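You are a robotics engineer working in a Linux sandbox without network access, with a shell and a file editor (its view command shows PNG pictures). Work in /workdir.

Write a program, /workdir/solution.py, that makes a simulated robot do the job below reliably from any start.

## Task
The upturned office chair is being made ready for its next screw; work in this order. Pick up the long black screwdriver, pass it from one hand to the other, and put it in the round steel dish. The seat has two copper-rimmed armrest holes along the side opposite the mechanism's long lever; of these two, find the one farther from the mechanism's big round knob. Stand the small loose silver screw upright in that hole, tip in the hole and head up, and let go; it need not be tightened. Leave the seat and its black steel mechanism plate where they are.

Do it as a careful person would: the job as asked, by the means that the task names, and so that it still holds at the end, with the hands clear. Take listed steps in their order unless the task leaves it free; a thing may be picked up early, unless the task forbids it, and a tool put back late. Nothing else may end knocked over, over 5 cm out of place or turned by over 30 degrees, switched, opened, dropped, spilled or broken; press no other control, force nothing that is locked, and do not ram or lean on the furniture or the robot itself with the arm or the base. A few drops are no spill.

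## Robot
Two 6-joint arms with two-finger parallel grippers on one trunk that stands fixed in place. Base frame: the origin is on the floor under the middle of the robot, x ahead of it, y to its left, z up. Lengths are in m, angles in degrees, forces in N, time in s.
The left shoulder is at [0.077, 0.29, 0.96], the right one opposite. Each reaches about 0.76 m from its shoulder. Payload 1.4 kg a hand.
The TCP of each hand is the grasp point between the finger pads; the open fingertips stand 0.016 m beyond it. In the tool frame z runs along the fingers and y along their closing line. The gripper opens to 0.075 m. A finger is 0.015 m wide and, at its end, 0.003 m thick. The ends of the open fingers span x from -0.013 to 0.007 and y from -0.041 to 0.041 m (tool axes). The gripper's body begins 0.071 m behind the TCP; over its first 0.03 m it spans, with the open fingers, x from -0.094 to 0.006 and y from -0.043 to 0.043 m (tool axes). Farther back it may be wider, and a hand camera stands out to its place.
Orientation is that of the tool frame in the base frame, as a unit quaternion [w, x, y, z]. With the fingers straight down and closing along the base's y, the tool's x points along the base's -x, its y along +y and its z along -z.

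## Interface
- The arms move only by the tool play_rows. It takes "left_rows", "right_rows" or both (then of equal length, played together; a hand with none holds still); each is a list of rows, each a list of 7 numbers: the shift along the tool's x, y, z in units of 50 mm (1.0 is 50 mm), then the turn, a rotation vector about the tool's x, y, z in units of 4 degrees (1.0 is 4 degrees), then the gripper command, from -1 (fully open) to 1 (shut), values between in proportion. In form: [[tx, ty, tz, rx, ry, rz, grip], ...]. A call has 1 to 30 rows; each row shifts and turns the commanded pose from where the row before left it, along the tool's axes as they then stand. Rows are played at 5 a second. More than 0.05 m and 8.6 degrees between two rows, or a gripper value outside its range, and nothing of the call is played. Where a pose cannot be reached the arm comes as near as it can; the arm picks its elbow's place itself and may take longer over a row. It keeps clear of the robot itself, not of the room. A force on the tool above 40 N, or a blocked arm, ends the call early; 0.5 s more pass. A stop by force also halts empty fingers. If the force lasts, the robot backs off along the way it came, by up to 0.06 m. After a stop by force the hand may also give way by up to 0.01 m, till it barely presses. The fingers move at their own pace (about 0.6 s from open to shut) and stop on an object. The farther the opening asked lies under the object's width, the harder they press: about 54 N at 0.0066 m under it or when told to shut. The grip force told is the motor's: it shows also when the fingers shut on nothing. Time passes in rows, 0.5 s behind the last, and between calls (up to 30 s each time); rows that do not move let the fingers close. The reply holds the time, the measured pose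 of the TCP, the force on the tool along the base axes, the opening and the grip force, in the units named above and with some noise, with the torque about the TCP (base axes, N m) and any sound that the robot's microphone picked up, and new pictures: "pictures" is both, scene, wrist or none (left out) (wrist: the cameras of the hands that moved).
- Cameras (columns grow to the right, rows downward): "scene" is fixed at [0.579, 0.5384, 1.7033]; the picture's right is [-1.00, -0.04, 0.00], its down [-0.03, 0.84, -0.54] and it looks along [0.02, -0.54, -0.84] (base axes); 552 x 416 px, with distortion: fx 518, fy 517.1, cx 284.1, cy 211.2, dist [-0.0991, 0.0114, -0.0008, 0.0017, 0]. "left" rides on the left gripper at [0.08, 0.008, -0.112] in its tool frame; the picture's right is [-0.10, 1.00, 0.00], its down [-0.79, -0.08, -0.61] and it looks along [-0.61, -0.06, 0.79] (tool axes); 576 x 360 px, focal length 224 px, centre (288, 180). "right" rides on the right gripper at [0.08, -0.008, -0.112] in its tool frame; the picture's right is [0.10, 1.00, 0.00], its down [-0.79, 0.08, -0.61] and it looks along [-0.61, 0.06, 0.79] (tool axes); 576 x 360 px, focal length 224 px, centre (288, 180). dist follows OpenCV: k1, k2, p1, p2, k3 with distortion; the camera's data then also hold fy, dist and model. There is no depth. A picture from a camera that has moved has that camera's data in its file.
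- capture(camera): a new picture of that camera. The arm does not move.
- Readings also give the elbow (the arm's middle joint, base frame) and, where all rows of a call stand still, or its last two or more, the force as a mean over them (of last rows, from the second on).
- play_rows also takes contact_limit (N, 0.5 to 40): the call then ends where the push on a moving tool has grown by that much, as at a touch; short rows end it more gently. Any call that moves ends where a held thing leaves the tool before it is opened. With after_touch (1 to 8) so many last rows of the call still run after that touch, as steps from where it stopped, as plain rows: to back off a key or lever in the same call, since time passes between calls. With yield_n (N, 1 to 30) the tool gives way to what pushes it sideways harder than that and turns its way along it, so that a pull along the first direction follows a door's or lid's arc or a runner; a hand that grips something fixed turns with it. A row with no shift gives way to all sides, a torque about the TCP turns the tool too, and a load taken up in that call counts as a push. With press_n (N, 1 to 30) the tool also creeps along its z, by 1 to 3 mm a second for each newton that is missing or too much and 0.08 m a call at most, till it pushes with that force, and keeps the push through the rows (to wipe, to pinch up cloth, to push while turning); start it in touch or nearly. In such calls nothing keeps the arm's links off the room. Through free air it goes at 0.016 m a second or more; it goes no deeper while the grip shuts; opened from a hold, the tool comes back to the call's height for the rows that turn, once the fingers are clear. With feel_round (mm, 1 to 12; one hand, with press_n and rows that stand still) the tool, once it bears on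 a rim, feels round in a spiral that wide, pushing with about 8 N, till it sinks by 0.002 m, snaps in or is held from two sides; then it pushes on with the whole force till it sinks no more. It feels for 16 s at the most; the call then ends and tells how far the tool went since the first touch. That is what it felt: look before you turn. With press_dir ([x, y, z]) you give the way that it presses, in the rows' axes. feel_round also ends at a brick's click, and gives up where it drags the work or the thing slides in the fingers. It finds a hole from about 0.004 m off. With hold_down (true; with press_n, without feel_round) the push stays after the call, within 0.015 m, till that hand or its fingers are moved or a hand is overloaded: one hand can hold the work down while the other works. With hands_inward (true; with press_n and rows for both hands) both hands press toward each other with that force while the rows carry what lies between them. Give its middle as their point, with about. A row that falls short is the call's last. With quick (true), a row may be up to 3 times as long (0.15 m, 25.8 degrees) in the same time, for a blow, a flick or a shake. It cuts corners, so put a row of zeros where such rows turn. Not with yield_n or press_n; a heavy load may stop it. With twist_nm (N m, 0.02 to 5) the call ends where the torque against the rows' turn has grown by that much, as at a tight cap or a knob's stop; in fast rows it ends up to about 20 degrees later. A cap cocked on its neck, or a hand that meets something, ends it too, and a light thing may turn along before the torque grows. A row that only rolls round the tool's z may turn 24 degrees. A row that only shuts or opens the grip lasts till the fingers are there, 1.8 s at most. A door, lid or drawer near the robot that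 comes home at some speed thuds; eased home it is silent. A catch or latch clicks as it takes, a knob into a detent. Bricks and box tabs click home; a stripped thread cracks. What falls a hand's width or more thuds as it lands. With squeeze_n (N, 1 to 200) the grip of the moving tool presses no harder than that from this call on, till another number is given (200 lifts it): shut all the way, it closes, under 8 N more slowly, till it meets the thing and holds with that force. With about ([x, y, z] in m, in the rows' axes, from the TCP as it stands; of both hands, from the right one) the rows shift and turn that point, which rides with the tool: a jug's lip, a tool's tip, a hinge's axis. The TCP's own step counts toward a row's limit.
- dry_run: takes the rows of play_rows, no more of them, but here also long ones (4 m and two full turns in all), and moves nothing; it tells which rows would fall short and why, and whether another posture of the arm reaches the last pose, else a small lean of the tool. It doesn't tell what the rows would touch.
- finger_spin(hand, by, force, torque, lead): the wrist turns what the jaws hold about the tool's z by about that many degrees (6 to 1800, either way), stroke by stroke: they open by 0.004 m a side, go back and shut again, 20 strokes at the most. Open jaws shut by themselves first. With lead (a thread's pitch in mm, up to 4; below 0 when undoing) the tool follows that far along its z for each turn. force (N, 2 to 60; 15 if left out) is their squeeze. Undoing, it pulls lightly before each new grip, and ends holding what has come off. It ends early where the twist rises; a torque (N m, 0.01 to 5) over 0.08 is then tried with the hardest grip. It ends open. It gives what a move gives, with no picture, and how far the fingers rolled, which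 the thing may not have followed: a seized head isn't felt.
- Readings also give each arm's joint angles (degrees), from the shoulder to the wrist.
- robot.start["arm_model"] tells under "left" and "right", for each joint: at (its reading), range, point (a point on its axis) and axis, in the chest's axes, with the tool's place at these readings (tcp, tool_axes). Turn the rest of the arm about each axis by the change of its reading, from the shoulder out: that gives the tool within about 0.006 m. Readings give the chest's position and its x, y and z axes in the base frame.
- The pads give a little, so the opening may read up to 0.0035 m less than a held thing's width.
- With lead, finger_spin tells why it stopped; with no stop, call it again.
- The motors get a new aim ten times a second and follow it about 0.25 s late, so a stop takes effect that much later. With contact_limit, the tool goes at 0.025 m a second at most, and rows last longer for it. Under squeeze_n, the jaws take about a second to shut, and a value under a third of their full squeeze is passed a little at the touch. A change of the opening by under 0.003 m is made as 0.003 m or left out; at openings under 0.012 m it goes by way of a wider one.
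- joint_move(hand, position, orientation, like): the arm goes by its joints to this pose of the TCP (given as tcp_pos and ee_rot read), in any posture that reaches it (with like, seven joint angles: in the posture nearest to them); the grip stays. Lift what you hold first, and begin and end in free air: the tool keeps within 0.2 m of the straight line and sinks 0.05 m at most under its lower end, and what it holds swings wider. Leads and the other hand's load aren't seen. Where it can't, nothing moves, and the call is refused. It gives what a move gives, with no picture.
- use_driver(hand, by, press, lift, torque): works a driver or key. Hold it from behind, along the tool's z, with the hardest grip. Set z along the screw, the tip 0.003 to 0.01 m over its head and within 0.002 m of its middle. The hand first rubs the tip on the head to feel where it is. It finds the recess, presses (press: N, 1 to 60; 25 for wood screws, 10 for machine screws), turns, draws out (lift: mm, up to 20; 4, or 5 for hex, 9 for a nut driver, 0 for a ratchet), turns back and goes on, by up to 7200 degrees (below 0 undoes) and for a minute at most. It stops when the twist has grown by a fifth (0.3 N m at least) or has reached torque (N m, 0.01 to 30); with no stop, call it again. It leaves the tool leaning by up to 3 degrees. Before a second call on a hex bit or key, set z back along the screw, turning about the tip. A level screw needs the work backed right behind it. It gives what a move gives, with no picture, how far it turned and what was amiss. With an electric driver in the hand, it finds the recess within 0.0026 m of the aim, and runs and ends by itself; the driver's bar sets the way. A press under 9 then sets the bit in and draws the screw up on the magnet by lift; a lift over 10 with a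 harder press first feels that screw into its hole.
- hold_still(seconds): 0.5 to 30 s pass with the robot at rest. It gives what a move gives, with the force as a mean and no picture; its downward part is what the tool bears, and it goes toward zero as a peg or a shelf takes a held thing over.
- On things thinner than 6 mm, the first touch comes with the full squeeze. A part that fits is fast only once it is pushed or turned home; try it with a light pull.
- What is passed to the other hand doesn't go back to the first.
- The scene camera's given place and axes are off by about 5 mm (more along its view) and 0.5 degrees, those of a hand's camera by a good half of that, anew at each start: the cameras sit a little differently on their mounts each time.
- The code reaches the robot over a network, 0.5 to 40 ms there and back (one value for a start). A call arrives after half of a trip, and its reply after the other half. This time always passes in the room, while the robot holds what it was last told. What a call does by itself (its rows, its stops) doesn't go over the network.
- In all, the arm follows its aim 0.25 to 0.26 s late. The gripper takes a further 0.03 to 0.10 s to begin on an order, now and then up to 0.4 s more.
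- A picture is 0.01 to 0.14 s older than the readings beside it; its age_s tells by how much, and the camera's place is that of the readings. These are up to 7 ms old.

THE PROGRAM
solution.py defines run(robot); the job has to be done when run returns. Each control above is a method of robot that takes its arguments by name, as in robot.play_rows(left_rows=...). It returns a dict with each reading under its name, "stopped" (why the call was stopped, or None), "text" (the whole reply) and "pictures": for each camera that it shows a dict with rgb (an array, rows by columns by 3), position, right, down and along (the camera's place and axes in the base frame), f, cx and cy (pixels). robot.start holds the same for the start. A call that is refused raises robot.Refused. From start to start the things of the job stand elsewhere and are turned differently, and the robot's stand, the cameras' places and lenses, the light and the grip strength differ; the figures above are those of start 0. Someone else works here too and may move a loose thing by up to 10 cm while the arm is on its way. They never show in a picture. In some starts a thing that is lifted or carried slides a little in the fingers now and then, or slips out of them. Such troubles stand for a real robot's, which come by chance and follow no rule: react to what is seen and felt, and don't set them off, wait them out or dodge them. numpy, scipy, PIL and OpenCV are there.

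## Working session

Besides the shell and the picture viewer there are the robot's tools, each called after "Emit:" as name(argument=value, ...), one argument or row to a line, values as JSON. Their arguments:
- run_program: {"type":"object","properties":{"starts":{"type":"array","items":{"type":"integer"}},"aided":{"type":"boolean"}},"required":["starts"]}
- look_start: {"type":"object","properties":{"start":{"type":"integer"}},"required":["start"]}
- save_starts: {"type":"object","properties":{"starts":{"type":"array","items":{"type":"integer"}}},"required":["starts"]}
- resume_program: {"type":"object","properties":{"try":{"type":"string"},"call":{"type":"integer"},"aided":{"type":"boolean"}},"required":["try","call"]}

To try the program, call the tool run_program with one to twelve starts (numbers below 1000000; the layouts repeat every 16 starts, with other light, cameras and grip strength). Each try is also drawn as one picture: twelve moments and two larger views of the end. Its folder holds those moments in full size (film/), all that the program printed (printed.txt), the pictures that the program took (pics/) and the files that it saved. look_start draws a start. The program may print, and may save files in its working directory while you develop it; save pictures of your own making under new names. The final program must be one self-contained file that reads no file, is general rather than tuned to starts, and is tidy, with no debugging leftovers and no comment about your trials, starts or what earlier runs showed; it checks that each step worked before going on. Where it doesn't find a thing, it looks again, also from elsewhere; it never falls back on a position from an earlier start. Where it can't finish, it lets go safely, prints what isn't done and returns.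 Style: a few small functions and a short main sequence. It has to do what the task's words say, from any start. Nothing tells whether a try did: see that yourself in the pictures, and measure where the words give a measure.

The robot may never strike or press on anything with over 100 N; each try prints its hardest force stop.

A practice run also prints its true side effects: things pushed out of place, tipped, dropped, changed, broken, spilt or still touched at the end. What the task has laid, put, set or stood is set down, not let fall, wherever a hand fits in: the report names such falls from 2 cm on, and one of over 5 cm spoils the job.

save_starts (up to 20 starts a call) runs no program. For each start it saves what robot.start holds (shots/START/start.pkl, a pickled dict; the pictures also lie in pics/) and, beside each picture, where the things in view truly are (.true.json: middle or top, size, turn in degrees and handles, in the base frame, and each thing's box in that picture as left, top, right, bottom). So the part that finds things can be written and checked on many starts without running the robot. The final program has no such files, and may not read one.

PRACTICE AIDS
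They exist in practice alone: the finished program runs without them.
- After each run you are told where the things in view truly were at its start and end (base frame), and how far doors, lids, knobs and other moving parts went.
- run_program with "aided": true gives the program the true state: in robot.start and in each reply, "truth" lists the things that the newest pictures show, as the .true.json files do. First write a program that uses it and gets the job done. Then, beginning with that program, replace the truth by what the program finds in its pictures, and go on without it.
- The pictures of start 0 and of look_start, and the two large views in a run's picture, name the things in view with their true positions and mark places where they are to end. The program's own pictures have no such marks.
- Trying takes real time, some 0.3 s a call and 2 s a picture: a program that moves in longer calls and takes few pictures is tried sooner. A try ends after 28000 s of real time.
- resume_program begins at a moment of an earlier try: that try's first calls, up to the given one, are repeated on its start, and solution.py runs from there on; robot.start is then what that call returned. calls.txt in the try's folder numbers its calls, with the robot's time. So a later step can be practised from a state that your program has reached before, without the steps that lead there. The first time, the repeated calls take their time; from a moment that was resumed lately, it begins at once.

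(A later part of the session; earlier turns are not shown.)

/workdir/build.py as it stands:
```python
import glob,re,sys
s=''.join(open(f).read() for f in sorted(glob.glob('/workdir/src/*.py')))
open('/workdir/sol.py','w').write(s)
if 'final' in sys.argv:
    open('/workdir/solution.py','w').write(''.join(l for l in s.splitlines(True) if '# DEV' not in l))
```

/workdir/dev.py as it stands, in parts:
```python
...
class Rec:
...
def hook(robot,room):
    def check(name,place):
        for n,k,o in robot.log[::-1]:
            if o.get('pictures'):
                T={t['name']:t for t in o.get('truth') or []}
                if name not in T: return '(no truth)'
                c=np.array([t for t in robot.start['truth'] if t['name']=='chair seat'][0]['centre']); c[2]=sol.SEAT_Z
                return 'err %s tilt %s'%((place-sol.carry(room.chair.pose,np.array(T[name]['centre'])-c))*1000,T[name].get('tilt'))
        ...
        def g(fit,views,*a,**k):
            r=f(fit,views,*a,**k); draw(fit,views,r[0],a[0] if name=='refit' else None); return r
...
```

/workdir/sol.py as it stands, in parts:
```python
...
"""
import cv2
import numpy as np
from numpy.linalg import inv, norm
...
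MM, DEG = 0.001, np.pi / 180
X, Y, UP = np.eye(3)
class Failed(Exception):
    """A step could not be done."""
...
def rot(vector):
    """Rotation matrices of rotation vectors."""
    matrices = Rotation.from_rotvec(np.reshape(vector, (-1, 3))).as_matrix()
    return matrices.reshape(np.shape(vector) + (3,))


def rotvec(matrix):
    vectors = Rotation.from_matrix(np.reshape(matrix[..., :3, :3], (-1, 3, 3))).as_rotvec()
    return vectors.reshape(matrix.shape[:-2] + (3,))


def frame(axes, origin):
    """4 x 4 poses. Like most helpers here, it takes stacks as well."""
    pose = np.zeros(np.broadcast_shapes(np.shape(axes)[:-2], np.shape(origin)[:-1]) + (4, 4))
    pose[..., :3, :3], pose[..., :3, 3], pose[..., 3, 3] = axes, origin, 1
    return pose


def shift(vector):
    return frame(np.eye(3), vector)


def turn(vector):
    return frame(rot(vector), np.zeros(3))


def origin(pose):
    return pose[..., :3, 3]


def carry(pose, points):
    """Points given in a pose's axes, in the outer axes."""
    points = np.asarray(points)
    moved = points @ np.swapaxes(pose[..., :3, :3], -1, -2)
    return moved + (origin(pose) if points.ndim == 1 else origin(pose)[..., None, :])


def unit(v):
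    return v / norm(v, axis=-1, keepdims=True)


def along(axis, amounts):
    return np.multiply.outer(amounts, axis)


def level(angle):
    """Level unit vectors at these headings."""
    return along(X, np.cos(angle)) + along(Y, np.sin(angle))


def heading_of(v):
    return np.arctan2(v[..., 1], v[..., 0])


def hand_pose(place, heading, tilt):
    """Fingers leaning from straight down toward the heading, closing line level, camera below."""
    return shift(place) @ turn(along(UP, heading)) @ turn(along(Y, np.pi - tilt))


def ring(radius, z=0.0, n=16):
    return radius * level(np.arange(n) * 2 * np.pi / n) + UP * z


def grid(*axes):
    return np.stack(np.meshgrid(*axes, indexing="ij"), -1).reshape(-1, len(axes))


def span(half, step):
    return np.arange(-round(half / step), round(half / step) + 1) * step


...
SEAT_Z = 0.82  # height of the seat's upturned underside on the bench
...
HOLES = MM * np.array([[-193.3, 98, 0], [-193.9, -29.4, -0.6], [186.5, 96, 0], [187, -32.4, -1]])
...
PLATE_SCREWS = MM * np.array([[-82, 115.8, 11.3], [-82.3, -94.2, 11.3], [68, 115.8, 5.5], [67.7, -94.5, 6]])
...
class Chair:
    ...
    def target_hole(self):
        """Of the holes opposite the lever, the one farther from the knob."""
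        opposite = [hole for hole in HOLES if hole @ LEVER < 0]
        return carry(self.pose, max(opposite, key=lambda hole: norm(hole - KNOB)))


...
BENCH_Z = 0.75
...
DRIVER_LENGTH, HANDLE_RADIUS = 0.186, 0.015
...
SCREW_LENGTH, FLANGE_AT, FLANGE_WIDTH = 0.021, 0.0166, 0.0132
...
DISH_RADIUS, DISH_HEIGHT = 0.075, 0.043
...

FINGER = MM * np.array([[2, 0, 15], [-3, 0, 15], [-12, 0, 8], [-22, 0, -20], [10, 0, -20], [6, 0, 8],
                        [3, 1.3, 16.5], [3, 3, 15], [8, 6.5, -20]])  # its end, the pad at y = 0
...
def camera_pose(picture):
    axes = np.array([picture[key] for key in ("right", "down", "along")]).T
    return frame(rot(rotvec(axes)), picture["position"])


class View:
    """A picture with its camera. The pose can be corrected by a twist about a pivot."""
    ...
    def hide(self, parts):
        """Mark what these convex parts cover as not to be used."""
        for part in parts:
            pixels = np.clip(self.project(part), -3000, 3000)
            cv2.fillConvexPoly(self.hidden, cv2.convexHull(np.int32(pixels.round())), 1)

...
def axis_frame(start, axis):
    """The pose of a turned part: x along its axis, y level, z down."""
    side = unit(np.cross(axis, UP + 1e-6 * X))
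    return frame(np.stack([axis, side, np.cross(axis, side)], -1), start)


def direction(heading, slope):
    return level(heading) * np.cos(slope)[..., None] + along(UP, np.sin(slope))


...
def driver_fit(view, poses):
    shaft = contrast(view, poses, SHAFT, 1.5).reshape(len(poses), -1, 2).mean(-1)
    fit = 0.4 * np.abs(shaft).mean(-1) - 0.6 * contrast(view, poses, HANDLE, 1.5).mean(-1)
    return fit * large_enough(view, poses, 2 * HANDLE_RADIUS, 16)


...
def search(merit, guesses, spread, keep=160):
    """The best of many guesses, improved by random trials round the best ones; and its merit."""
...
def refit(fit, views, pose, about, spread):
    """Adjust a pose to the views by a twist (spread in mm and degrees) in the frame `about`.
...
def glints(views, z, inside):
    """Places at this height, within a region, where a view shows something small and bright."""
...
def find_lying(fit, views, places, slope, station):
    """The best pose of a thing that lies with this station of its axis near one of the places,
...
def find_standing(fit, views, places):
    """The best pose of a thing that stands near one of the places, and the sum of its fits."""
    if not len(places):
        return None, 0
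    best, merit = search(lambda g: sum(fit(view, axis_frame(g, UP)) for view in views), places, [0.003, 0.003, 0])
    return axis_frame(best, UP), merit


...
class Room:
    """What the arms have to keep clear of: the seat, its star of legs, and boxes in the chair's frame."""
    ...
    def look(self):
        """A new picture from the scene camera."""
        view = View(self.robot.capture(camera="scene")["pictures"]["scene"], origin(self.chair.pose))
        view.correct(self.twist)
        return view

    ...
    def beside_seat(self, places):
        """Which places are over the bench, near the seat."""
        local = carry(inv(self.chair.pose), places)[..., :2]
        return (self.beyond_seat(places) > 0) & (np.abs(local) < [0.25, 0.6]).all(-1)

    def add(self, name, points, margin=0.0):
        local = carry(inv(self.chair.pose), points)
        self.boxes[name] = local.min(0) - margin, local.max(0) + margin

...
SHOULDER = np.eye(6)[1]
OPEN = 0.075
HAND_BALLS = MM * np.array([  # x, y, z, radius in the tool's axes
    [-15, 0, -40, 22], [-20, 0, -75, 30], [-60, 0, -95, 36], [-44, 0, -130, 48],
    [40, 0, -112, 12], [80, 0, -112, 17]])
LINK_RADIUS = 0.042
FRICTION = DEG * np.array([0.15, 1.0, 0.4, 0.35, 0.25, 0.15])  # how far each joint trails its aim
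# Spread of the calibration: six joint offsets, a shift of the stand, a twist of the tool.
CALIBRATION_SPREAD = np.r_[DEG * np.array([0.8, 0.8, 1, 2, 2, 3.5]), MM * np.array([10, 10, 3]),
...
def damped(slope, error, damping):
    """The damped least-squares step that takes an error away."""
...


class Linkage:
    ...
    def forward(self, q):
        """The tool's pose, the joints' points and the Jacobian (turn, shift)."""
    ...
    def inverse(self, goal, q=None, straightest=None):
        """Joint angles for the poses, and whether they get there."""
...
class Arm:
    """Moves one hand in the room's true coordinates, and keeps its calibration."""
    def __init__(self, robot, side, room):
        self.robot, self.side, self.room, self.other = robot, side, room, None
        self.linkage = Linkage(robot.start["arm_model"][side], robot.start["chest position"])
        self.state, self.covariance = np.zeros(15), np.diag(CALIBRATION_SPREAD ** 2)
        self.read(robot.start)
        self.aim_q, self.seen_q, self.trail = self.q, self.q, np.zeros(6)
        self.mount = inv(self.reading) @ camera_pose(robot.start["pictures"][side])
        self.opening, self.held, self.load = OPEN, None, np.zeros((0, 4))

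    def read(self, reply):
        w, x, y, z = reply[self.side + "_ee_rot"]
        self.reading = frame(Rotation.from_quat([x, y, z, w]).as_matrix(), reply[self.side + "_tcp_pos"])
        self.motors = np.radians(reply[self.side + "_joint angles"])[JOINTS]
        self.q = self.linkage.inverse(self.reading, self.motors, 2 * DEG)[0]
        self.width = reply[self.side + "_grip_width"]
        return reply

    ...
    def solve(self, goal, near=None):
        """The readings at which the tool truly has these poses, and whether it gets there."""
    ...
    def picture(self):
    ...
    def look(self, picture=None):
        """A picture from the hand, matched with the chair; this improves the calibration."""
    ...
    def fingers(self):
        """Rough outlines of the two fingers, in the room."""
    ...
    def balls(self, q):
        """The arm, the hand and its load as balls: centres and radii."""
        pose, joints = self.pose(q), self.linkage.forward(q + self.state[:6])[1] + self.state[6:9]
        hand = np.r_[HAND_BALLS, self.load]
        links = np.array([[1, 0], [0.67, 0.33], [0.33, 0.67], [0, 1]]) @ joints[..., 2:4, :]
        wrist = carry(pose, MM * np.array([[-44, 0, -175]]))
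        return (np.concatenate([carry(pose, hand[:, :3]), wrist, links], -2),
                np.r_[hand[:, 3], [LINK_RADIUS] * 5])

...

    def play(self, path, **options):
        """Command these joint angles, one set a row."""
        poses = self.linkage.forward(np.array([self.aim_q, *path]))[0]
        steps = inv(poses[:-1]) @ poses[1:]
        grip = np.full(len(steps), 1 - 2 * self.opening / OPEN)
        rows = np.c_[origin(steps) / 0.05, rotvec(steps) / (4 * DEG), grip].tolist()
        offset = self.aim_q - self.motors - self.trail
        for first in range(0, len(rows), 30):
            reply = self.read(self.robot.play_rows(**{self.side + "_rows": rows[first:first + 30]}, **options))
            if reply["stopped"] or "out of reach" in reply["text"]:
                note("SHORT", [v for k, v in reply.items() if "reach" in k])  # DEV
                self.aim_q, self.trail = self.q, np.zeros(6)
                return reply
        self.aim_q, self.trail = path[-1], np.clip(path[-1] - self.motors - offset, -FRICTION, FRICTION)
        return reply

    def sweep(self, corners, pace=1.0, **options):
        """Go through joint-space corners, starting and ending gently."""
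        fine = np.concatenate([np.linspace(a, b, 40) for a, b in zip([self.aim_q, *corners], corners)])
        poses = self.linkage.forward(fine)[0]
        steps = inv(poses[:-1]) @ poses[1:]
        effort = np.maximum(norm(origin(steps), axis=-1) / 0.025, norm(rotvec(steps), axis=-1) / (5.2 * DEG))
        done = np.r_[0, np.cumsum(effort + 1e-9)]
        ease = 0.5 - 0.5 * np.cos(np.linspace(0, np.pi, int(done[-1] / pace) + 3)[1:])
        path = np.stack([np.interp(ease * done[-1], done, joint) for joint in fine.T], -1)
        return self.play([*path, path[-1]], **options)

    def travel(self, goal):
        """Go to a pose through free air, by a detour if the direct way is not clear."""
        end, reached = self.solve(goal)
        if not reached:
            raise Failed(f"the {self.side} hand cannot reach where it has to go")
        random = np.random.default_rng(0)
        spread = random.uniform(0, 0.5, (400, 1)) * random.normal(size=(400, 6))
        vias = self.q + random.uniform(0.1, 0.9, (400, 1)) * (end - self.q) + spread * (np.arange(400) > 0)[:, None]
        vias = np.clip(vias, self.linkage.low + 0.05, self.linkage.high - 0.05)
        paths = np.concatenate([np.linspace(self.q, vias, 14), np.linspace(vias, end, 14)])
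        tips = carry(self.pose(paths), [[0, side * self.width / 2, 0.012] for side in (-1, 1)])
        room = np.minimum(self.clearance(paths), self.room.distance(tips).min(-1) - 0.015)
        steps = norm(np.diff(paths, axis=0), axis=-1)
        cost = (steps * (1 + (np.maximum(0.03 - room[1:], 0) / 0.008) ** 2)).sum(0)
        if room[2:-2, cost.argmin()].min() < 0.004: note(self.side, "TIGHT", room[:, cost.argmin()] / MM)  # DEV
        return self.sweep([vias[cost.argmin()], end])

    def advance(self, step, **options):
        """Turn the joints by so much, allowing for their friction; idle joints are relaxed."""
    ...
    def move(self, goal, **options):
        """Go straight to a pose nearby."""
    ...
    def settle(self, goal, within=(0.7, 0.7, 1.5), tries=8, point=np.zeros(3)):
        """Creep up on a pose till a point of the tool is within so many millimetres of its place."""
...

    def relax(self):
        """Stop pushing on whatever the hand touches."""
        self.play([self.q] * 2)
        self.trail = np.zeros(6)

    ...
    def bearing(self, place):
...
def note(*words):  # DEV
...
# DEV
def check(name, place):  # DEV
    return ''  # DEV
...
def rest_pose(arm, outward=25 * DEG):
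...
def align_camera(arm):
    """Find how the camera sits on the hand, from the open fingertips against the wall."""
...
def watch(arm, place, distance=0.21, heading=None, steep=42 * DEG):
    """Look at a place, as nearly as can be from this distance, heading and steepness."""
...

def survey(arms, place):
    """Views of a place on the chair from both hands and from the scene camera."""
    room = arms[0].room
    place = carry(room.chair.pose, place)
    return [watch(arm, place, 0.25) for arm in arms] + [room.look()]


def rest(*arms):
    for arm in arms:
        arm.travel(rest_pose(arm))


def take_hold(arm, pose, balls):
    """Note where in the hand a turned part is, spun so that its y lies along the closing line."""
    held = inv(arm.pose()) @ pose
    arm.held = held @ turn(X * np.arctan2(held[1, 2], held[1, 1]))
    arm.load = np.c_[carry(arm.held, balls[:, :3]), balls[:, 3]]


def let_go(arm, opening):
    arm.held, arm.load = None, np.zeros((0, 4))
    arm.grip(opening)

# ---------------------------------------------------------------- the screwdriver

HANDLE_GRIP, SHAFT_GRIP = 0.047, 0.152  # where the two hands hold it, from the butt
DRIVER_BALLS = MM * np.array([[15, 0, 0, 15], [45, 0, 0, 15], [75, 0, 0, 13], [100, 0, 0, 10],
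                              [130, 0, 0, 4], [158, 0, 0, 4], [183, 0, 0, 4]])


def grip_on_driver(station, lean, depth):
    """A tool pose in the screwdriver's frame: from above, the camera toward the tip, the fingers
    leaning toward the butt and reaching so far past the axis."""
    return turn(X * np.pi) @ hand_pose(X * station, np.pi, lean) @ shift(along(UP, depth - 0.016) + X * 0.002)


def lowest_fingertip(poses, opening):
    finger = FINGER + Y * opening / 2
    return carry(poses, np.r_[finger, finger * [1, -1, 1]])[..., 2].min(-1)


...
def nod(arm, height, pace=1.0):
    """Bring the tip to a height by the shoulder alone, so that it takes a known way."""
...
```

```bash
cd /workdir && cp -r src src_bak_024 && python3 - <<'E'
import re
s=open('src/e_arm.py').read()
def rep(a,b):
    global s
    assert s.count(a)==1,(s.count(a),a)
    s=s.replace(a,b)
rep('''FRICTION = DEG * np.array([0.15, 1.0, 0.4, 0.35, 0.25, 0.15])  # how far each joint trails its aim
''','''PLAY = 0.14 * DEG  # half the first joint's backlash; gravity takes up that of the others
FRICTION = DEG * np.array([0.32, 1.0, 0.4, 0.35, 0.25, 0.15])  # how far each joint trails its aim
''')
rep('''        self.read(robot.start)
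        self.aim_q, self.seen_q, self.trail = self.q, self.q, np.zeros(6)
        self.mount = inv(self.reading) @ camera_pose(robot.start["pictures"][side])
        self.opening, self.held, self.load = OPEN, None, np.zeros((0, 4))
''','''        self.swivel = np.radians(robot.start[side + "_joint angles"][0])
        self.read(robot.start)
        self.command, self.aim_q, self.seen_q, self.trail = self.reading, self.q, self.q, np.zeros(6)
        self.mount = inv(self.reading) @ camera_pose(robot.start["pictures"][side])
        self.opening, self.part, self.held = OPEN, None, None
''')
rep('''        self.q = self.linkage.inverse(self.reading, self.motors, 2 * DEG)[0]
''','''        self.q = self.linkage.inverse(self.reading, self.motors, 2 * DEG)[0]
        self.swivel = self.motors[0] = self.q[0] = np.clip(self.swivel, self.q[0] - PLAY, self.q[0] + PLAY)
''')
rep('''        hand = np.r_[HAND_BALLS, self.load]
''','''        hand = HAND_BALLS
        if self.part:
            hand = np.r_[hand, np.c_[carry(self.held, along(X, self.part.balls[:, 0])), self.part.balls[:, 1]]]
''')
a=s.index('    def play(self'); b=s.index('    def sweep(')
s=s[:a]+'''    def row(self, q):
        """The row to these joint angles, rounded as the robot rounds it, so that no error adds up."""
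        step = inv(self.command) @ self.linkage.forward(q)[0]
        millimetres, degrees = np.round(origin(step) / MM, 1), np.round(rotvec(step) / DEG, 2)
        self.command = self.command @ frame(rot(degrees * DEG), millimetres * MM)
        self.swivel = np.clip(self.swivel, q[0] - 2 * FRICTION[0], q[0] + 2 * FRICTION[0])
        return np.r_[millimetres / 50, degrees / 4, 1 - 2 * self.opening / OPEN].tolist()

    def play(self, path, **options):
        """Command these joint angles, one set a row."""
        offset = self.aim_q - self.motors - self.trail
        for first in range(0, len(path), 30):
            rows = [self.row(q) for q in path[first:first + 30]]
            reply = self.read(self.robot.play_rows(**{self.side + "_rows": rows}, **options))
            if reply["stopped"] or "out of reach" in reply["text"]:
                note("SHORT", reply["stopped"], [v for k, v in reply.items() if "reach" in k])  # DEV
                self.command, self.aim_q, self.trail = self.reading, self.q, np.zeros(6)
                break
        else:
            self.aim_q, self.trail = path[-1], np.clip(path[-1] - self.motors - offset, -FRICTION, FRICTION)
        if self.part and self.width < 0.002:
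            name, self.part = self.part.name, None
            raise Failed(f"the {name} slipped out of the {self.side} hand")
        return reply

'''+s[b:]
rep('''        return self.sweep([vias[cost.argmin()], end])
''','''        corners = np.array([self.q, vias[cost.argmin()], end])
        return self.sweep(list(corners[1:] + FRICTION * np.tanh(np.diff(corners, axis=0) / DEG)))
''')
rep('''        cost = (steps * (1 + (np.maximum(0.03 - room[1:], 0) / 0.008) ** 2)).sum(0)
''','''        high = np.maximum(tips[1:, :, 0, 2] - tips[[0, -1], 0, 0, 2].max(), 0) * bool(self.part)
        cost = (steps * (1 + (np.maximum(0.03 - room[1:], 0) / 0.008) ** 2 + (high / 0.015) ** 2)).sum(0)
''')
rep('''        """Go to a pose through free air, by a detour if the direct way is not clear."""''',
'''        """Go to a pose through free air, by a detour if the direct way is not clear. A load is kept low."""''')
rep('''    def relax(self):''','''    def nod(self, rise, point=np.zeros(3), pace=1.0):
        """Raise or lower a point of the tool by the shoulder alone, so that it takes a known way."""
        self.advance(SHOULDER * rise / (self.slopes(point)[1][2] @ SHOULDER), pace=pace)

    def relax(self):''')
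open('src/e_arm.py','w').write(s)

s=open('src/b_parts.py').read()
rep('''FINGER = MM''','''# A thing to be carried: balls that cover it (place along its axis, radius), the width of its grip,
# and the opening to reach round it with.
Part = namedtuple("Part", "name balls width opening")
DRIVER = Part("screwdriver", MM * np.array([[15, 15], [45, 15], [75, 13], [100, 10], [130, 4], [158, 4], [183, 4]]),
              0.032, 0.048)
LOOSE_SCREW = Part("screw", np.zeros((0, 2)), 0.0115, 0.032)

FINGER = MM''')
open('src/b_parts.py','w').write(s)
s=open('src/a_base.py').read()
rep('import cv2\n','from collections import namedtuple\n\nimport cv2\n')
open('src/a_base.py','w').write(s)

s=open('src/f_look.py').read()
a=s.index('def survey(')
s=s[:a].rstrip()+'''


def survey(arms, place):
    """Views of a place from both hands and from the scene camera."""
    return [watch(arm, place, 0.25) for arm in arms] + [arms[0].room.look()]


def rest(*arms):
    for arm in arms:
        arm.travel(rest_pose(arm))


# ---------------------------------------------------------------- gripping

def backed(pose, distance):
    """The pose drawn back along the fingers."""
    return pose @ shift(along(UP, -distance))


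def sunk(poses, opening, floor):
    """How far the fingertips reach below a floor."""
    finger = FINGER + Y * opening / 2
    return np.maximum(floor - carry(poses, np.r_[finger, finger * [1, -1, 1]])[..., 2].min(-1), 0)


def off_floor(poses, opening, floor):
    """The poses drawn back till the fingertips are just on a floor."""
    return backed(poses, sunk(poses, opening, floor) / np.maximum(-poses[..., 2, 2], 0.1))


def take_hold(arm, part, pose):
    """Note where in the hand a turned part is. The fingers have brought it into their middle plane."""
    held = inv(arm.pose()) @ pose
    axis = unit(held[:3, 0] * [1, 0, 1])
    arm.part, arm.held = part, frame(np.c_[axis, Y, np.cross(axis, Y)], origin(held) * [1, 0, 1])


def close_on(arm, part, pose, goal, floor):
    """Shut the fingers on a part and lift it. Where they can't get deep enough while open,
    they rest lightly on the floor as they shut, and so sink in."""
    if sunk(goal, arm.opening, floor + MM):
        arm.nod(goal[2, 3] - arm.pose()[2, 3] - 0.005, pace=0.3)
    arm.grip(0, squeeze_n=10)
    arm.grip(0, squeeze_n=200)
    note("gripped", arm.width, "off", origin(inv(goal) @ arm.pose()) / MM, "elbow %.0f" % (arm.q[2] / DEG))  # DEV
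    if not 0.75 < arm.width / part.width < 1.2:
        raise Failed(f"the {arm.side} hand missed the {part.name}")
    take_hold(arm, part, pose)
    arm.relax()
    arm.move(shift(UP * 0.04) @ arm.pose())


def let_go(arm, spare=0.02):
    """Open the fingers a little and draw them away."""
    arm.part = None
    arm.relax()
    arm.grip(min(arm.width + spare, OPEN))
    arm.move(shift(UP * 0.02) @ backed(arm.pose(), 0.04))
'''
open('src/f_look.py','w').write(s)
E
cat > src/g_driver.py <<'E'

# ---------------------------------------------------------------- the screwdriver

HANDLE_GRIP, SHAFT_GRIP = 0.05, 0.159  # where the two hands hold it, from the butt


def grip_on_driver(station, lean, depth):
    """A tool pose in the screwdriver's frame: from above, the camera toward the tip, the fingers
    leaning toward the butt and reaching so far past the axis."""
    return turn(X * np.pi) @ hand_pose(X * station, np.pi, lean) @ shift(along(UP, depth - 0.016) + X * 0.002)


def locate_dish(room):
    """The dish, by its rim in the scene picture."""
    places = carry(room.chair.pose, grid(span(0.25, 0.005), span(0.6, 0.005), [BENCH_Z - SEAT_Z]))
    dish, fit = find_standing(dish_fit, [room.look()], places[room.beside_seat(places)])
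    note("dish %.2f" % fit, check("screw dish", origin(dish) + UP * 0.022))  # DEV
    room.add("dish", origin(dish) + np.r_[ring(0.07), ring(0.07, DISH_HEIGHT)])
    return dish


def driver_in(views, room):
    return find_lying(driver_fit, views, glints(views, SEAT_Z + 0.006, room.on_seat), -5.3 * DEG, 0.145)


def plan_pick(arm, driver, floor):
    """The most upright grip round the handle that the arm reaches, its fingertips on the floor."""
    spin, lean = grid(span(45 * DEG, 2.5 * DEG), span(40 * DEG, 5 * DEG)).T
    poses = off_floor(driver @ turn(along(X, spin)) @ grip_on_driver(HANDLE_GRIP, lean, 0.013), DRIVER.width, floor)
    merit = np.minimum(arm.ease(poses), arm.ease(shift(UP * 0.04) @ poses))
    merit -= (spin / (30 * DEG)) ** 2 + (lean / (60 * DEG)) ** 2
    note("pick spin %.0f lean %.0f merit %.2f" % (spin[merit.argmax()] / DEG, lean[merit.argmax()] / DEG, merit.max()))  # DEV
    return inv(driver) @ poses[merit.argmax()]


def pick_driver(arm, driver):
    """Take the screwdriver by its handle and lift it."""
    floor = carry(driver, X * HANDLE_GRIP)[2] - HANDLE_RADIUS
    grip, arm.opening = plan_pick(arm, driver, floor), DRIVER.opening
    arm.travel(backed(driver @ grip, 0.065))
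    for distance in 0.025, 0.0:
        driver, fit = refit(driver_fit, [arm.look()], driver, shift(carry(driver, X * 0.09)), [4, 4, 0, 0, 0, 2])
        note("refit %.2f" % fit, check("black screwdriver", carry(driver, X * 0.093)))  # DEV
        if fit < 0.42:
            raise Failed("the screwdriver is no longer where it was")
        goal = backed(driver @ grip, distance)
        arm.settle(shift(UP * sunk(goal, arm.opening, floor + 0.002)) @ goal, (2, 2, 3), 6)
    close_on(arm, DRIVER, driver, goal, floor)
    note("in hand", origin(inv(arm.held)) / MM)  # DEV


def gauge_driver(arm):
    """See how the screwdriver sits in the fingers now. Returns the views."""
    views = [arm.look(), arm.room.look()]
    driver, fit = refit(driver_fit, views, arm.pose() @ arm.held, arm.pose() @ shift(UP * 0.005), [4, 0, 4, 0, 5, 0])
    take_hold(arm, DRIVER, driver)
    note("gauged %.2f" % fit, views[0].marks_seen, origin(inv(arm.held)) / MM, check("black screwdriver", carry(driver, X * 0.093)))  # DEV
    return views


def resting_in_dish(dish, heading):
    """The screwdriver's pose with its handle on the dish's floor and its shaft over the rim."""
    return axis_frame(origin(dish) + UP * 0.029 - 0.054 * level(heading), direction(heading, np.array(7.7 * DEG)))


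def plan_laying(arm, dish, grips):
    """The screwdriver's heading in the dish and the merit of each of these grips for laying it there."""
    turns = span(50 * DEG, 5 * DEG)
    headings = arm.bearing(origin(dish)) + np.pi + turns
    poses = resting_in_dish(dish, headings)[:, None] @ grips
    merit = np.minimum(arm.ease(poses, ["dish"]), arm.ease(shift(UP * 0.1) @ poses)) - turns[:, None] ** 2 / 3
    return headings[merit.max(1).argmax()], merit.max(0)


def plan_handover(giver, taker, grip):
    """The giver's pose, low over the seat, and the taker's grip on the screwdriver there."""
    def poses(g):
        driver = axis_frame(g[..., :3], direction(g[..., 3], g[..., 4])) @ shift(-0.06 * X)
        return driver @ turn(along(X, g[..., 5])) @ inv(giver.held), driver @ turn(along(X, g[..., 6])) @ grip

    def merit(g):
        giving, taking = poses(g)
        ease = giver.ease(giving, other_q=taker.q) + taker.ease(taking, other_q=giver.solve(giving)[0])
        local = carry(inv(giver.room.chair.pose), g[:, :3])
        outside = np.maximum(np.abs(local[:, :2]) - [0.16, 0.17], 0).max(1)
        return (ease - (outside / 0.06) ** 2 - ((local[:, 2] - 0.06) / 0.03) ** 2
                - (g[:, 4] / (25 * DEG)) ** 2 - (g[:, 6] / (60 * DEG)) ** 2)

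    spread = np.r_[0.07, 0.1, 0.02, DEG * np.array([30, 10, 35, 15])]
    middle = np.r_[carry(giver.room.chair.pose, [-0.18, 0.15, 0.07]), DEG * np.array([130, 0, -40, 0])]
    best = search(merit, middle + spread * np.random.default_rng(0).normal(size=(1200, 7)), spread / 3, 40)[0]
    note("handover", carry(inv(giver.room.chair.pose), best[:3]).round(3).tolist(), (best[3:] / DEG).round(), merit(best[None]))  # DEV
    giving, taking = poses(best)
    return giving, inv(giving @ giver.held) @ taking


def hand_over(giver, taker):
    """Pass the screwdriver on, to a grip on its shaft from which it can be laid in the dish."""
    leans = np.arange(45, 72, 2) * DEG
    grips = grip_on_driver(SHAFT_GRIP, leans, 0.017)
    merit = plan_laying(taker, locate_dish(taker.room), grips)[1] - ((leans - 52 * DEG) / (30 * DEG)) ** 2
    giving, grip = plan_handover(giver, taker, grips[merit.argmax()])
    giver.travel(giving)
    giver.settle(giving, (5, 5, 5), 3)
    views = gauge_driver(giver)
    driver, taker.opening = giver.pose() @ giver.held, 0.04
    taker.travel(shift(UP * 0.035) @ backed(driver @ grip, 0.04))
    for distance in 0.025, 0.0:
        driver, fit = refit(driver_fit, views + [taker.look()], driver, driver @ shift(X * 0.1), [2, 2, 2, 0, 1.5, 1.5])
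        note("for taker %.2f" % fit, "elbow %.0f" % (taker.q[2] / DEG), check("black screwdriver", carry(driver, X * 0.093)))  # DEV
        taker.settle(backed(driver @ grip, distance), (3, 3, 2.5))
    taker.grip(0, squeeze_n=200)
    taker.grip(0)
    note("taker width", taker.width, origin(inv(driver @ grip) @ taker.pose()) / MM)  # DEV
    if not 0.004 < taker.width < 0.009:
        raise Failed(f"the {taker.side} hand missed the screwdriver's shaft")
    take_hold(taker, DRIVER, driver)
    let_go(giver, 0.03)
    rest(giver)


def lay_in_dish(arm):
    gauge_driver(arm)
    dish = locate_dish(arm.room)
    heading = plan_laying(arm, dish, inv(arm.held)[None])[0]
    arm.travel(shift(UP * 0.1) @ resting_in_dish(dish, heading) @ inv(arm.held))
    arm.move(shift(UP * 0.045) @ resting_in_dish(dish, heading) @ inv(arm.held))
    dish, fit = refit(dish_fit, gauge_driver(arm), dish, shift(origin(dish)), [4, 4, 0, 0, 0, 0])
    note("dish %.2f" % fit, check("screw dish", origin(dish) + UP * 0.022))  # DEV
    if fit < 0.5:
        arm.move(shift(UP * 0.055) @ arm.pose())
        raise Failed("the dish is no longer where it was")
    driver = resting_in_dish(dish, heading)
    arm.settle(shift(UP * 0.015) @ driver @ inv(arm.held), (2, 2, 3), 4)
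    arm.settle(shift(UP * 0.001) @ driver @ inv(arm.held), (4, 4, 2.5), 3)
    let_go(arm)
    driver, fit = refit(driver_fit, [arm.look(), arm.room.look()], driver, shift(origin(dish)), [6, 6, 2, 0, 0, 6])
    note("laid %.2f" % fit, check("black screwdriver", carry(driver, X * 0.093)))  # DEV
    if fit < 0.4:
        raise Failed("the screwdriver is not to be seen in the dish")
E
cat > src/h_screw.py <<'E'

# ---------------------------------------------------------------- the screw

FLANGE_IN_HAND = MM * np.array([-1, 0, 9])
SEATED = 0.0045  # how deep the tip stands in the hole


def standing(tip, heading, lean=0.0):
    """The screw's pose on its tip, its head leaning toward the heading."""
    return shift(tip) @ turn(along(UP, heading)) @ turn(along(Y, lean - np.pi / 2))


def grip_on_screw(tilt):
    """A tool pose in the screw's frame, with the flange between the fingertips."""
    return turn(Y * np.pi / 2) @ hand_pose(UP * FLANGE_AT, 0, tilt) @ shift(-FLANGE_IN_HAND)


def screw_in_hole(views, hole):
    """The pose of a screw in the hole, by its head, and the sum of its fits."""
    places = hole + grid(span(0.007, MM), span(0.007, MM), [-SEATED])
    upright, merit = find_standing(head_fit, views, places)
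    aside = origin(upright) - hole + UP * SEATED
    lean = np.arctan(max(norm(aside) - MM, 0) / 0.011)
    return standing(hole + aside - UP * SEATED - FLANGE_AT * np.sin(lean) * unit(aside), heading_of(aside), lean), merit


def screw_in(views, room):
    """The screw standing on the seat, lying on it, or in the hole; and the sum of its fits."""
    for view in views:
        view.hide(room.chair.marks[len(HOLES):][:len(PLATE_SCREWS)])
    found = [find_standing(screw_fit, views, glints(views, SEAT_Z + 0.018, room.on_seat) - UP * 0.018),
             find_lying(screw_fit, views, glints(views, SEAT_Z + 0.0064, room.on_seat), 13 * DEG, FLANGE_AT),
             screw_in_hole(views, room.chair.target_hole())]
    note("screw", *["%.2f" % f[1] for f in found], [v.marks_seen for v in views[:2]], check("loose screw", carry(max(found, key=lambda guess: guess[1])[0], X * 0.0103)))  # DEV
    screw, fit = max(found, key=lambda guess: guess[1])
    if fit > 1.2:
        room.add("screw", carry(screw, [[0, 0, 0], X * FLANGE_AT]), FLANGE_WIDTH / 2)
    return screw, fit


def plan_screw(arms, screw, hole):
    """The arm, its grip on the screw, and its heading at the hole."""
    tilts, spins = np.arange(36, 72, 2) * DEG, np.arange(0, 360, 5)[:, None] * DEG
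    plans = []
    for arm in arms:
        def ease(poses, place):
            return arm.ease(poses, ["screw"]) - 1.7 * (poses[..., :3, 2] @ level(arm.bearing(place) + np.pi / 2)) ** 2

        deep = screw @ turn(along(X, spins)) @ grip_on_screw(tilts)
        picks = off_floor(deep, FLANGE_WIDTH, SEAT_Z)
        picking = ease(picks, origin(screw)) - (norm(origin(picks - deep), axis=-1) / 0.0035) ** 4
        headings = arm.bearing(hole) + span(40 * DEG, 5 * DEG)
        placing = ease(standing(hole, headings[:, None]) @ grip_on_screw(tilts), hole)
        merit = picking.max(0) + placing.max(0) - ((tilts - 48 * DEG) / (25 * DEG)) ** 2
        k = merit.argmax()
        note(arm.side, "merit %.2f tilt %.0f" % (merit[k], tilts[k] / DEG))  # DEV
        plans.append((merit[k], arm, inv(screw) @ picks[picking[:, k].argmax(), k], headings[placing[:, k].argmax()]))
    return max(plans, key=lambda plan: plan[0])[1:]


def pick_screw(arm, screw, grip):
    """Take the screw by its flange and lift it."""
    arm.opening, fit_of = LOOSE_SCREW.opening, screw_fit if screw[2, 3] > SEAT_Z - 0.002 else head_fit
    arm.travel(shift(UP * 0.055) @ screw @ grip)
    for spread, height, within in (2.5, 0.022, (2, 2, 3)), (1.2, 0, (1.2, 1.2, 1.2)):
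        view = arm.look()
        screw, fit = refit(fit_of, [view], screw, shift(origin(screw)), [spread, spread, 0.6 * (not height), 0, 0, 0])
        note("refit %.2f" % fit, view.marks_seen, check("loose screw", carry(screw, X * 0.0103)))  # DEV
        if fit < (0.5 if height else 0.3):
            raise Failed("the screw is no longer where it was")
        goal = shift(UP * height) @ screw @ grip
        arm.settle(shift(UP * sunk(goal, arm.opening, SEAT_Z + MM)) @ goal, within, 14, FLANGE_IN_HAND)
    del arm.room.boxes["screw"]
    close_on(arm, LOOSE_SCREW, screw, goal, SEAT_Z)


def gauge_screw(arm, hole, heading):
    """Find how the screw sits in the fingers, looking at it against the wall."""
    lean = min(np.arccos(-arm.held[2, 0]) - 72 * DEG, 0)
    arm.travel(standing(hole + UP * 0.05, heading, lean) @ inv(arm.held))
    view = View(arm.picture(), hole, arm.pose() @ arm.mount)
    view.side = arm.side  # DEV
    view.hide(arm.fingers())
    screw = arm.pose() @ arm.held
    screw, fit = refit(held_screw_fit, [view], screw, screw @ shift(X * FLANGE_AT), [1.5, 0.5, 0.5, 0, 3, 3])
    note("held %.2f" % fit, origin(inv(arm.pose()) @ screw) / MM, rotvec(inv(arm.pose() @ arm.held) @ screw) / DEG)  # DEV
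    arm.held = inv(arm.pose()) @ screw


def tip_of(arm):
    return origin(arm.pose() @ arm.held)


def tip_to(arm, height, pace=1.0):
    arm.nod(height - tip_of(arm)[2], origin(arm.held), pace)


def tap(arm, place):
    """Set the tip down lightly on a place, from just above. Returns where it landed and its height."""
    arm.relax()
    for _ in range(4):
        if tip_of(arm)[2] < place[2] + 0.004:
            tip_to(arm, place[2] + 0.007)
    for left in range(5, -1, -1):
        slopes = arm.slopes(origin(arm.held))[1]
        way, tip = slopes @ SHOULDER, tip_of(arm)
        landing = tip + way * (place[2] - tip[2]) / way[2]
        if not left or norm(landing - place) < 0.6 * MM:
            break
        arm.advance(0.7 * (1 - SHOULDER) * damped(slopes * [1, 1, 0, 1, 0, 0], place - landing, 1e-6))
    tip_to(arm, place[2] - 0.006, 0.15)
    return landing, tip_of(arm)[2]


def feel_for_hole(arm, hole):
    """Tap where the hole most likely is, till the tip sinks in. Dragging would turn the screw in the fingers."""
    axes = rot(UP * arm.bearing(hole))
    rim = tap(arm, hole + axes @ [0, 0.006, 0])[1]
    note("rim %.1f" % ((rim - hole[2]) / MM))  # DEV
    offsets = grid(span(0.007, 0.25 * MM), span(0.004, 0.25 * MM), [0])
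    odds = np.exp(-norm(offsets / [0.002, MM, 1], axis=1) ** 2 / 2)
    places = hole + (offsets + [-0.0015 - 1.5 * (rim - hole[2]), 0, rim - hole[2]]) @ axes.T
    trace = []  # DEV
    for _ in range(12):
        catches = np.exp(-(norm(places[:, None] - places[::7], axis=-1) / MM) ** 4)
        landing, height = tap(arm, places[::7][np.argmax(odds @ catches)])
        trace.append(np.r_[((landing - hole) @ axes)[:2], height - hole[2]] / MM)  # DEV
        if height < rim - 0.002:
            tip_to(arm, rim - 0.009, 0.15)
            note("in", *trace, (tip_of(arm) - hole) @ axes / MM)  # DEV
            if tip_of(arm)[2] < rim - 0.0033:
                return True
        else:
            rim += 0.5 * (height - rim)
        odds *= 1 - 0.85 * np.exp(-(norm((places - landing)[:, :2], axis=1) / MM) ** 4)
    note("missed", *trace)  # DEV
    return False


def stand_in_hole(arm, hole, heading):
    for _ in range(4):
        gauge_screw(arm, hole, heading)
        for height in 0.03, 0.012:
            arm.move(standing(hole + UP * height, heading) @ inv(arm.held))
            marks = arm.look().marks_seen
            note("over", marks, check("loose screw", carry(arm.pose() @ arm.held, X * 0.0103)))  # DEV
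        arm.settle(standing(hole + UP * 0.007, heading) @ inv(arm.held), (3, 3, 2.5), 4, origin(arm.held))
        if feel_for_hole(arm, hole):
            note("lean %.1f" % (np.arccos((arm.pose() @ arm.held)[2, 0]) / DEG), check("loose screw", carry(arm.pose() @ arm.held, X * 0.0103), True))  # DEV
            return let_go(arm)
        arm.relax()
        tip_to(arm, hole[2] + 0.015)
    raise Failed("the screw does not go into the hole")
E
cat > src/i_main.py <<'E'

# ---------------------------------------------------------------- the job

def locate(arms, finder, name):
    """Search the seat from both hands, also from elsewhere. The screw is noted, to be kept clear of."""
    room = arms[0].room
    for place in carry(room.chair.pose, [[-0.14, 0.12, 0], [-0.14, -0.05, 0], [-0.06, 0.2, 0], [-0.1, -0.17, 0]]):
        views = survey(arms, place)
        pose, fit = finder(views, room)
        if name == "screwdriver": note("driver %.2f" % fit, [round(float(driver_fit(v, pose[None])[0]), 2) for v in views], check("black screwdriver", carry(pose, X * 0.093)))  # DEV
        if finder is not screw_in:
            screw_in(views, room)
        if fit > 1.2:
            rest(*arms)
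            return pose
    raise Failed(f"the {name} was not found")


def pass_driver(left, right):
    if not right.part:
        pick_driver(right, locate((left, right), driver_in, "screwdriver"))
    hand_over(right, left)


def stow_driver(left, right):
    if not left.part:
        pick_driver(left, locate((left, right), driver_in, "screwdriver"))
    lay_in_dish(left)


def stand_screw(*arms):
    hole = arms[0].room.chair.target_hole()
    screw = locate(arms, screw_in, "screw")
    arm, grip, heading = plan_screw(arms, screw, hole)
    pick_screw(arm, screw, grip)
    stand_in_hole(arm, hole, heading)
    screw, fit = screw_in_hole(survey(arms, hole), hole)
    note("stands %.2f" % fit, "lean %.0f" % (np.arccos(screw[2, 0]) / DEG), (carry(screw, X * FLANGE_AT) - hole) / MM, check("loose screw", carry(screw, X * 0.0103)))  # DEV
    if fit < 1.2 or screw[2, 0] < np.cos(10 * DEG):
        raise Failed("the screw does not stand upright in the hole")


def persist(step, arms, tries=5):
    """Try a step till it works. Between tries, empty hands draw back."""
    for left in range(tries - 1, -1, -1):
        try:
            return step(*arms)
        except Failed as trouble:
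            note("FAILED", trouble)  # DEV
            if not left:
                raise
        for arm in arms:
            if not arm.part:
                let_go(arm, 0.03)
                rest(arm)


def run(robot):
    try:
        room = Room(robot)
        getattr(robot, "hook", id)(room)  # DEV
        arms = left, right = Arm(robot, "left", room), Arm(robot, "right", room)
        left.other, right.other = right, left
        align_camera(right)
        align_camera(left)
        locate_dish(room)
        for step in pass_driver, stow_driver, stand_screw:
            persist(step, arms)
        rest(*arms)
    except (Failed, robot.Refused) as trouble:
        print("Not done:", trouble)
E
python3 - <<'E'
s=open('/workdir/dev.py').read()
s=s.replace("def check(name,place):","def check(name,place,now=False):").replace("if o.get('pictures'):\n","if o.get('pictures') or now:\n")
open('/workdir/dev.py','w').write(s)
s=open('/workdir/src/f_look.py').read()
s=s.replace("def check(name, place):","def check(*words):")
open('/workdir/src/f_look.py','w').write(s)
E
python3 build.py && cp devdriver.py solution.py && python3 -c "import sol" && python3 -m pyflakes sol.py 2>&1 | head
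```

```text
python3.13: No module named pyflakes
```

Emit:
run_program(
  starts=[0,10],
  aided=true,
)

```text
start 0: the program ran to its end; ended at 188 s after 106 calls; force stops 0; side effects: none; picture: runs/026_start0/film.png
truly, at the start (base frame, m): black screwdriver middle [0.651, -0.13, 0.831], turned -84.0 degrees; screw dish middle [0.641, 0.18, 0.772], turned 173.0 degrees; loose screw middle [0.676, 0.017, 0.83], turned -132.0 degrees; chair seat middle [0.793, -0.18, 0.788], turned -90.0 degrees; chair mechanism middle [0.786, -0.169, 0.84], turned -90.0 degrees; castor socket middle [0.438, -0.116, 1.229], turned to -0.0 degrees (shut 0.0, open 360.0)
truly, at the end (base frame, m): black screwdriver middle [0.612, 0.19, 0.79], turned -9.0 degrees; screw dish middle [0.642, 0.18, 0.772], turned 173.0 degrees; loose screw middle [0.599, -0.082, 0.826], turned -141.0 degrees; chair seat middle [0.793, -0.18, 0.788], turned -90.0 degrees; chair mechanism middle [0.786, -0.169, 0.84], turned -90.0 degrees; leverless-side knob-end plate screw middle [0.711, -0.274, 0.824], turned 90.0 degrees; tilt tension knob middle [0.783, -0.247, 0.912], turned to 720.0 degrees (shut 0.0, open 1800.0); leatherette sheet middle [0.803, 0.374, 0.75], its own corners [[0.531, 0.55, 0.738], [0.579, 0.182, 0.75], [1.06, 0.192, 0.75], [1.08, 0.57, 0.75]], 100% lying open; castor socket middle [0.438, -0.116, 1.229], turned to -0.0 degrees (shut 0.0, open 360.0); tilt housing middle [0.785, -0.188, 0.877], turned to -0.0 degrees (shut 0.0, open 12.0); cream curtain cloth middle [0.813, 0.55, 0.751], its own corners [[0.551, 0.75, 0.714], [0.544, 0.379, 0.744], [1.069, 0.39, 0.751], [1.093, 0.754, 0.75]], 99% lying open
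truly, parts that move: castor socket turns from 0 (shut) to 360 (open) degrees: -0 at the start, -0 to -0 on the way, -0 at the end; tilt tension knob turns from 0 (shut) to 1800 (open) degrees: 720 at the start, 720 to 720 on the way, 720 at the end; tilt housing turns from 0 (shut) to 12 (open) degrees: -0 at the start, -0 to -0 on the way, -0 at the end; gas lift slides from 0 (shut) to 100 (open) mm: 70 at the start, 70 to 70 on the way, 70 at the end; castor socket turns from 0 (shut) to 360 (open) degrees: -0 at the start, -0 to -0 on the way, -0 at the end; star base turns from 0 (shut) to 360 (open) degrees: 40 at the start, 40 to 40 on the way, 40 at the end; castor socket turns from 0 (shut) to 360 (open) degrees: -0 at the start, -0 to -0 on the way, -0 at the end; height lever turns from 0 (shut) to 7 (open) degrees: -0 at the start, -0 to -0 on the way, -0 at the end

start 10: the program ran to its end; ended at 333 s after 197 calls; force stops 0; side effects: none; picture: runs/026_start10/film.png
truly, at the start (base frame, m): black screwdriver middle [0.651, -0.18, 0.831], turned -84.0 degrees; screw dish middle [0.654, 0.133, 0.772], turned -7.0 degrees; loose screw middle [0.595, -0.182, 0.83], turned -50.0 degrees; chair seat middle [0.793, -0.23, 0.788], turned -90.0 degrees; chair mechanism middle [0.786, -0.219, 0.84], turned -90.0 degrees; castor socket middle [0.438, -0.166, 1.229], turned to -0.0 degrees (shut 0.0, open 360.0)
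truly, at the end (base frame, m): black screwdriver middle [0.621, 0.142, 0.791], turned -19.0 degrees; screw dish middle [0.655, 0.133, 0.772], turned -7.0 degrees; loose screw middle [0.599, -0.132, 0.826], turned -21.0 degrees; chair seat middle [0.793, -0.23, 0.788], turned -90.0 degrees; chair mechanism middle [0.786, -0.219, 0.84], turned -90.0 degrees; leverless-side knob-end plate screw middle [0.711, -0.324, 0.824], turned 90.0 degrees; tilt tension knob middle [0.783, -0.297, 0.912], turned to 720.0 degrees (shut 0.0, open 1800.0); castor socket middle [0.438, -0.166, 1.229], turned to -0.0 degrees (shut 0.0, open 360.0); tilt housing middle [0.785, -0.238, 0.877], turned to -0.0 degrees (shut 0.0, open 12.0); cream curtain cloth middle [0.813, 0.5, 0.751], its own corners [[0.551, 0.7, 0.714], [0.544, 0.329, 0.744], [1.069, 0.34, 0.751], [1.093, 0.704, 0.75]], 99% lying open; leatherette sheet middle [0.803, 0.324, 0.75], its own corners [[0.532, 0.5, 0.738], [0.579, 0.132, 0.751], [1.06, 0.142, 0.75], [1.08, 0.52, 0.75]], 100% lying open; leverless-side knobless-end plate screw middle [0.711, -0.114, 0.824], turned 90.0 degrees
truly, parts that move: castor socket turns from 0 (shut) to 360 (open) degrees: -0 at the start, -0 to -0 on the way, -0 at the end; tilt tension knob turns from 0 (shut) to 1800 (open) degrees: 720 at the start, 720 to 720 on the way, 720 at the end; tilt housing turns from 0 (shut) to 12 (open) degrees: -0 at the start, -0 to -0 on the way, -0 at the end; tilt lock slides from 0 (shut) to 12 (open) mm: 0 at the start, 0 to 0 on the way, 0 at the end; gas lift slides from 0 (shut) to 100 (open) mm: 70 at the start, 69.9 to 70 on the way, 69.9 at the end; castor socket turns from 0 (shut) to 360 (open) degrees: -0 at the start, -0 to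 -0 on the way, -0 at the end; star base turns from 0 (shut) to 360 (open) degrees: 40 at the start, 40 to 40 on the way, 40 at the end; castor socket turns from 0 (shut) to 360 (open) degrees: -0 at the start, -0 to -0 on the way, -0 at the end
STOP call 22 play_rows stopped in row 5 (right hand): the held thing left the tool; the commanded pose is now the measured one
```

```bash
cd /workdir && for s in 0 10; do echo "== $s"; cut -c1-330 runs/026_start$s/notes.txt | tail -n +3 | head -70; done
```

```text
== 0
[5] dish 0.82 err [ 0.7 -1.   0. ] tilt 1
[10] driver 2.50 [0.84, 0.87, 0.79] err [-0.2  0.6 -0.2] tilt 5
[10] screw 2.14 1.64 1.24 [10, 8] err [ 0.3 -1.2  0.3] tilt 0
[12] pick spin -28 lean 0 merit -0.88
[14] refit 0.70 err [-0.6  0.2 -0.2] tilt 5
[16] refit 0.61 err [ 0.1 -0.7 -0.2] tilt 5
[22] gripped 0.033 off [1.3 0.4 0.4] elbow 61
[24] in hand [53.3  0.  -8.6]
[25] dish 0.81 err [ 0.7 -1.   0. ] tilt 1
[25] handover [-0.158, 0.115, 0.06] [138.   0. -54.   0.] [-0.5]
[29] gauged 0.61 6 [49.9  0.  -8.8] err [-1.1  0.7 -1. ] tilt 26
[31] for taker 0.54 elbow 90 err [-2.   0.7 -2.1] tilt 27
[33] for taker 0.67 elbow 92 err [-2.   0.7 -2. ] tilt 27
[36] taker width 0.0047 [ 2.6 -0.2  2.6]
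[42] gauged 0.40 4 [160.1   0.    7.6] err [-1.2  0.4  0.2] tilt 27
[43] dish 0.81 err [ 1.2 -0.9  0. ] tilt 1
[47] gauged 0.41 4 [159.2   0.    7.4] err [-2.   0.9  2.8] tilt 29
[47] dish 0.75 err [ 1.3 -0.5  0. ] tilt 1
[57] laid 0.74 err [-2.  -0.9  0.9] tilt 8
[62] screw 2.61 1.49 1.40 [9, 10] err [-1.  -1.   0.3] tilt 0
[64] left merit -0.15 tilt 56
[64] right merit -0.32 tilt 56
[66] refit 0.96 7 err [-0.2 -0.8  0.3] tilt 0
[68] refit 0.94 5 err [ 0.1 -0.5  0.3] tilt 0
[75] gripped 0.0115 off [ 0.1 -0.8  0.6] elbow 56
[79] held 0.62 [12.5 -0.2 17.4] [-0.  -0.6  2.9]
[81] over 5 err [-0.2  0.2 -0.9] tilt 3
[83] over 5 err [-0.2  0.2 -1.2] tilt 3
[89] rim -1.2
[96] in [ 0.9  0.4 -3.5] [-0.5  1.4 -5.8]
[96] lean 0.3 err [ 1.1  1.4 -1.5] tilt 0
[104] stands 2.72 lean 1 [-0.2 -1.2 12.1] err [ 0.5 -1.1 -0.2] tilt 0
== 10
[5] dish 0.82 err [ 0.7 -0.7  0. ] tilt 1
[10] driver 2.00 [0.66, 0.86, 0.48] err [-0.1  1.4 -0.2] tilt 5
[10] screw 1.81 1.67 0.98 [7, 8] err [ 0.6 -0.2  0.3] tilt 0
[12] pick spin -25 lean 5 merit -0.73
[14] refit 0.69 err [-0.2 -0.4 -0.2] tilt 5
[16] refit 0.59 err [-0.7 -0.6 -0.2] tilt 5
[20] gripped 0.0331 off [0.1 1.6 1.8] elbow 64
[22] SHORT stopped in row 5 (right hand): the held thing left the tool; the commanded pose is now the measured one []
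[22] FAILED the screwdriver slipped out of the right hand
[30] SHORT None ["row 25 (row 25: the arm would meet the robot's body; short by 0.021 m and 3.0 degrees)"]
[35] driver 1.95 [0.74, 0.78, 0.43] err [ 0.9  2.6 -0.2] tilt 90
[35] screw 1.71 1.66 1.31 [10, 12] err [0.5 0.5 0.3] tilt 0
[37] pick spin -25 lean 0 merit -0.78
[39] refit 0.71 err [ 0.9  0.1 -0.2] tilt 90
[41] refit 0.60 err [-0.1  0.2 -0.2] tilt 90
[45] gripped 0.0331 off [-0.2  0.7  1.3] elbow 59
[47] in hand [51.8  0.  -7.2]
[48] dish 0.82 err [ 0.7 -0.3  0. ] tilt 1
[48] handover [-0.156, 0.057, 0.06] [140.  -0. -66.   0.] [-0.5]
[53] gauged 0.50 4 [50.3  0.  -8.7] err [-0.8 -0.1 -0.6] tilt 50
[55] for taker 0.51 elbow 69 err [ 0.5  0.9 -1.6] tilt 50
[58] for taker 0.59 elbow 71 err [ 0.2  0.5 -1.4] tilt 50
[64] taker width 0.0048 [ 2.8 -0.2  1.6]
[70] gauged 0.32 12 [163.2   0.    6.8] err [ 2.  -2.  -0.3] tilt 50
[71] dish 0.82 err [0.7 0.3 0. ] tilt 1
[75] gauged 0.35 0 [164.6   0.    8.3] err [2.7 0.2 3.4] tilt 49
[75] dish 0.57 err [-0.8  0.2  0. ] tilt 1
[86] laid 0.66 err [-1.3  0.6  0.1] tilt 45
[91] screw 1.82 1.46 1.31 [10, 9] err [0.3 0.6 0.3] tilt 0
[93] left merit -0.52 tilt 64
[93] right merit -0.00 tilt 48
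[95] refit 0.87 10 err [-1.2 -0.4  0.3] tilt 0
[98] refit 0.77 8 err [-1.2 -0.7  0.2] tilt 0
[102] gripped 0.0118 off [ 0.2  0.  -0.1] elbow 107
[106] held 0.66 [11.3  0.6 20. ] [ 0.  -0.7 -0.4]
[108] over 7 err [-0.4 -0.6 -0.4] tilt 2
[110] over 6 err [ 0.1 -0.6  0.3] tilt 2
[117] rim 0.0
[187] in [-2.4  0.5 -0.3] [-0.9  0.4 -0.4] [-2.1 -0.6 -0.3] [ 0.8 -0.5 -0.5] [-4.1 -0.  -0.5] [ 2.3 -0.3 -0.2] [-1.1 -0.4 -0.7] [ 1.4  1.4 -0.3] [ 0.3  1.  -0.5] [-3.9 -0.4 -0.6] [-0.4 -1.2 -4.7] [-0.4 -1.7 -5. ]
[187] lean 1.4 err [ 1.  -1.6 -0.7] tilt 0
[195] stands 2.71 lean 0 [ 0.  -0.6 12.1] err [ 0.7 -0.6 -0.2] tilt 0
```

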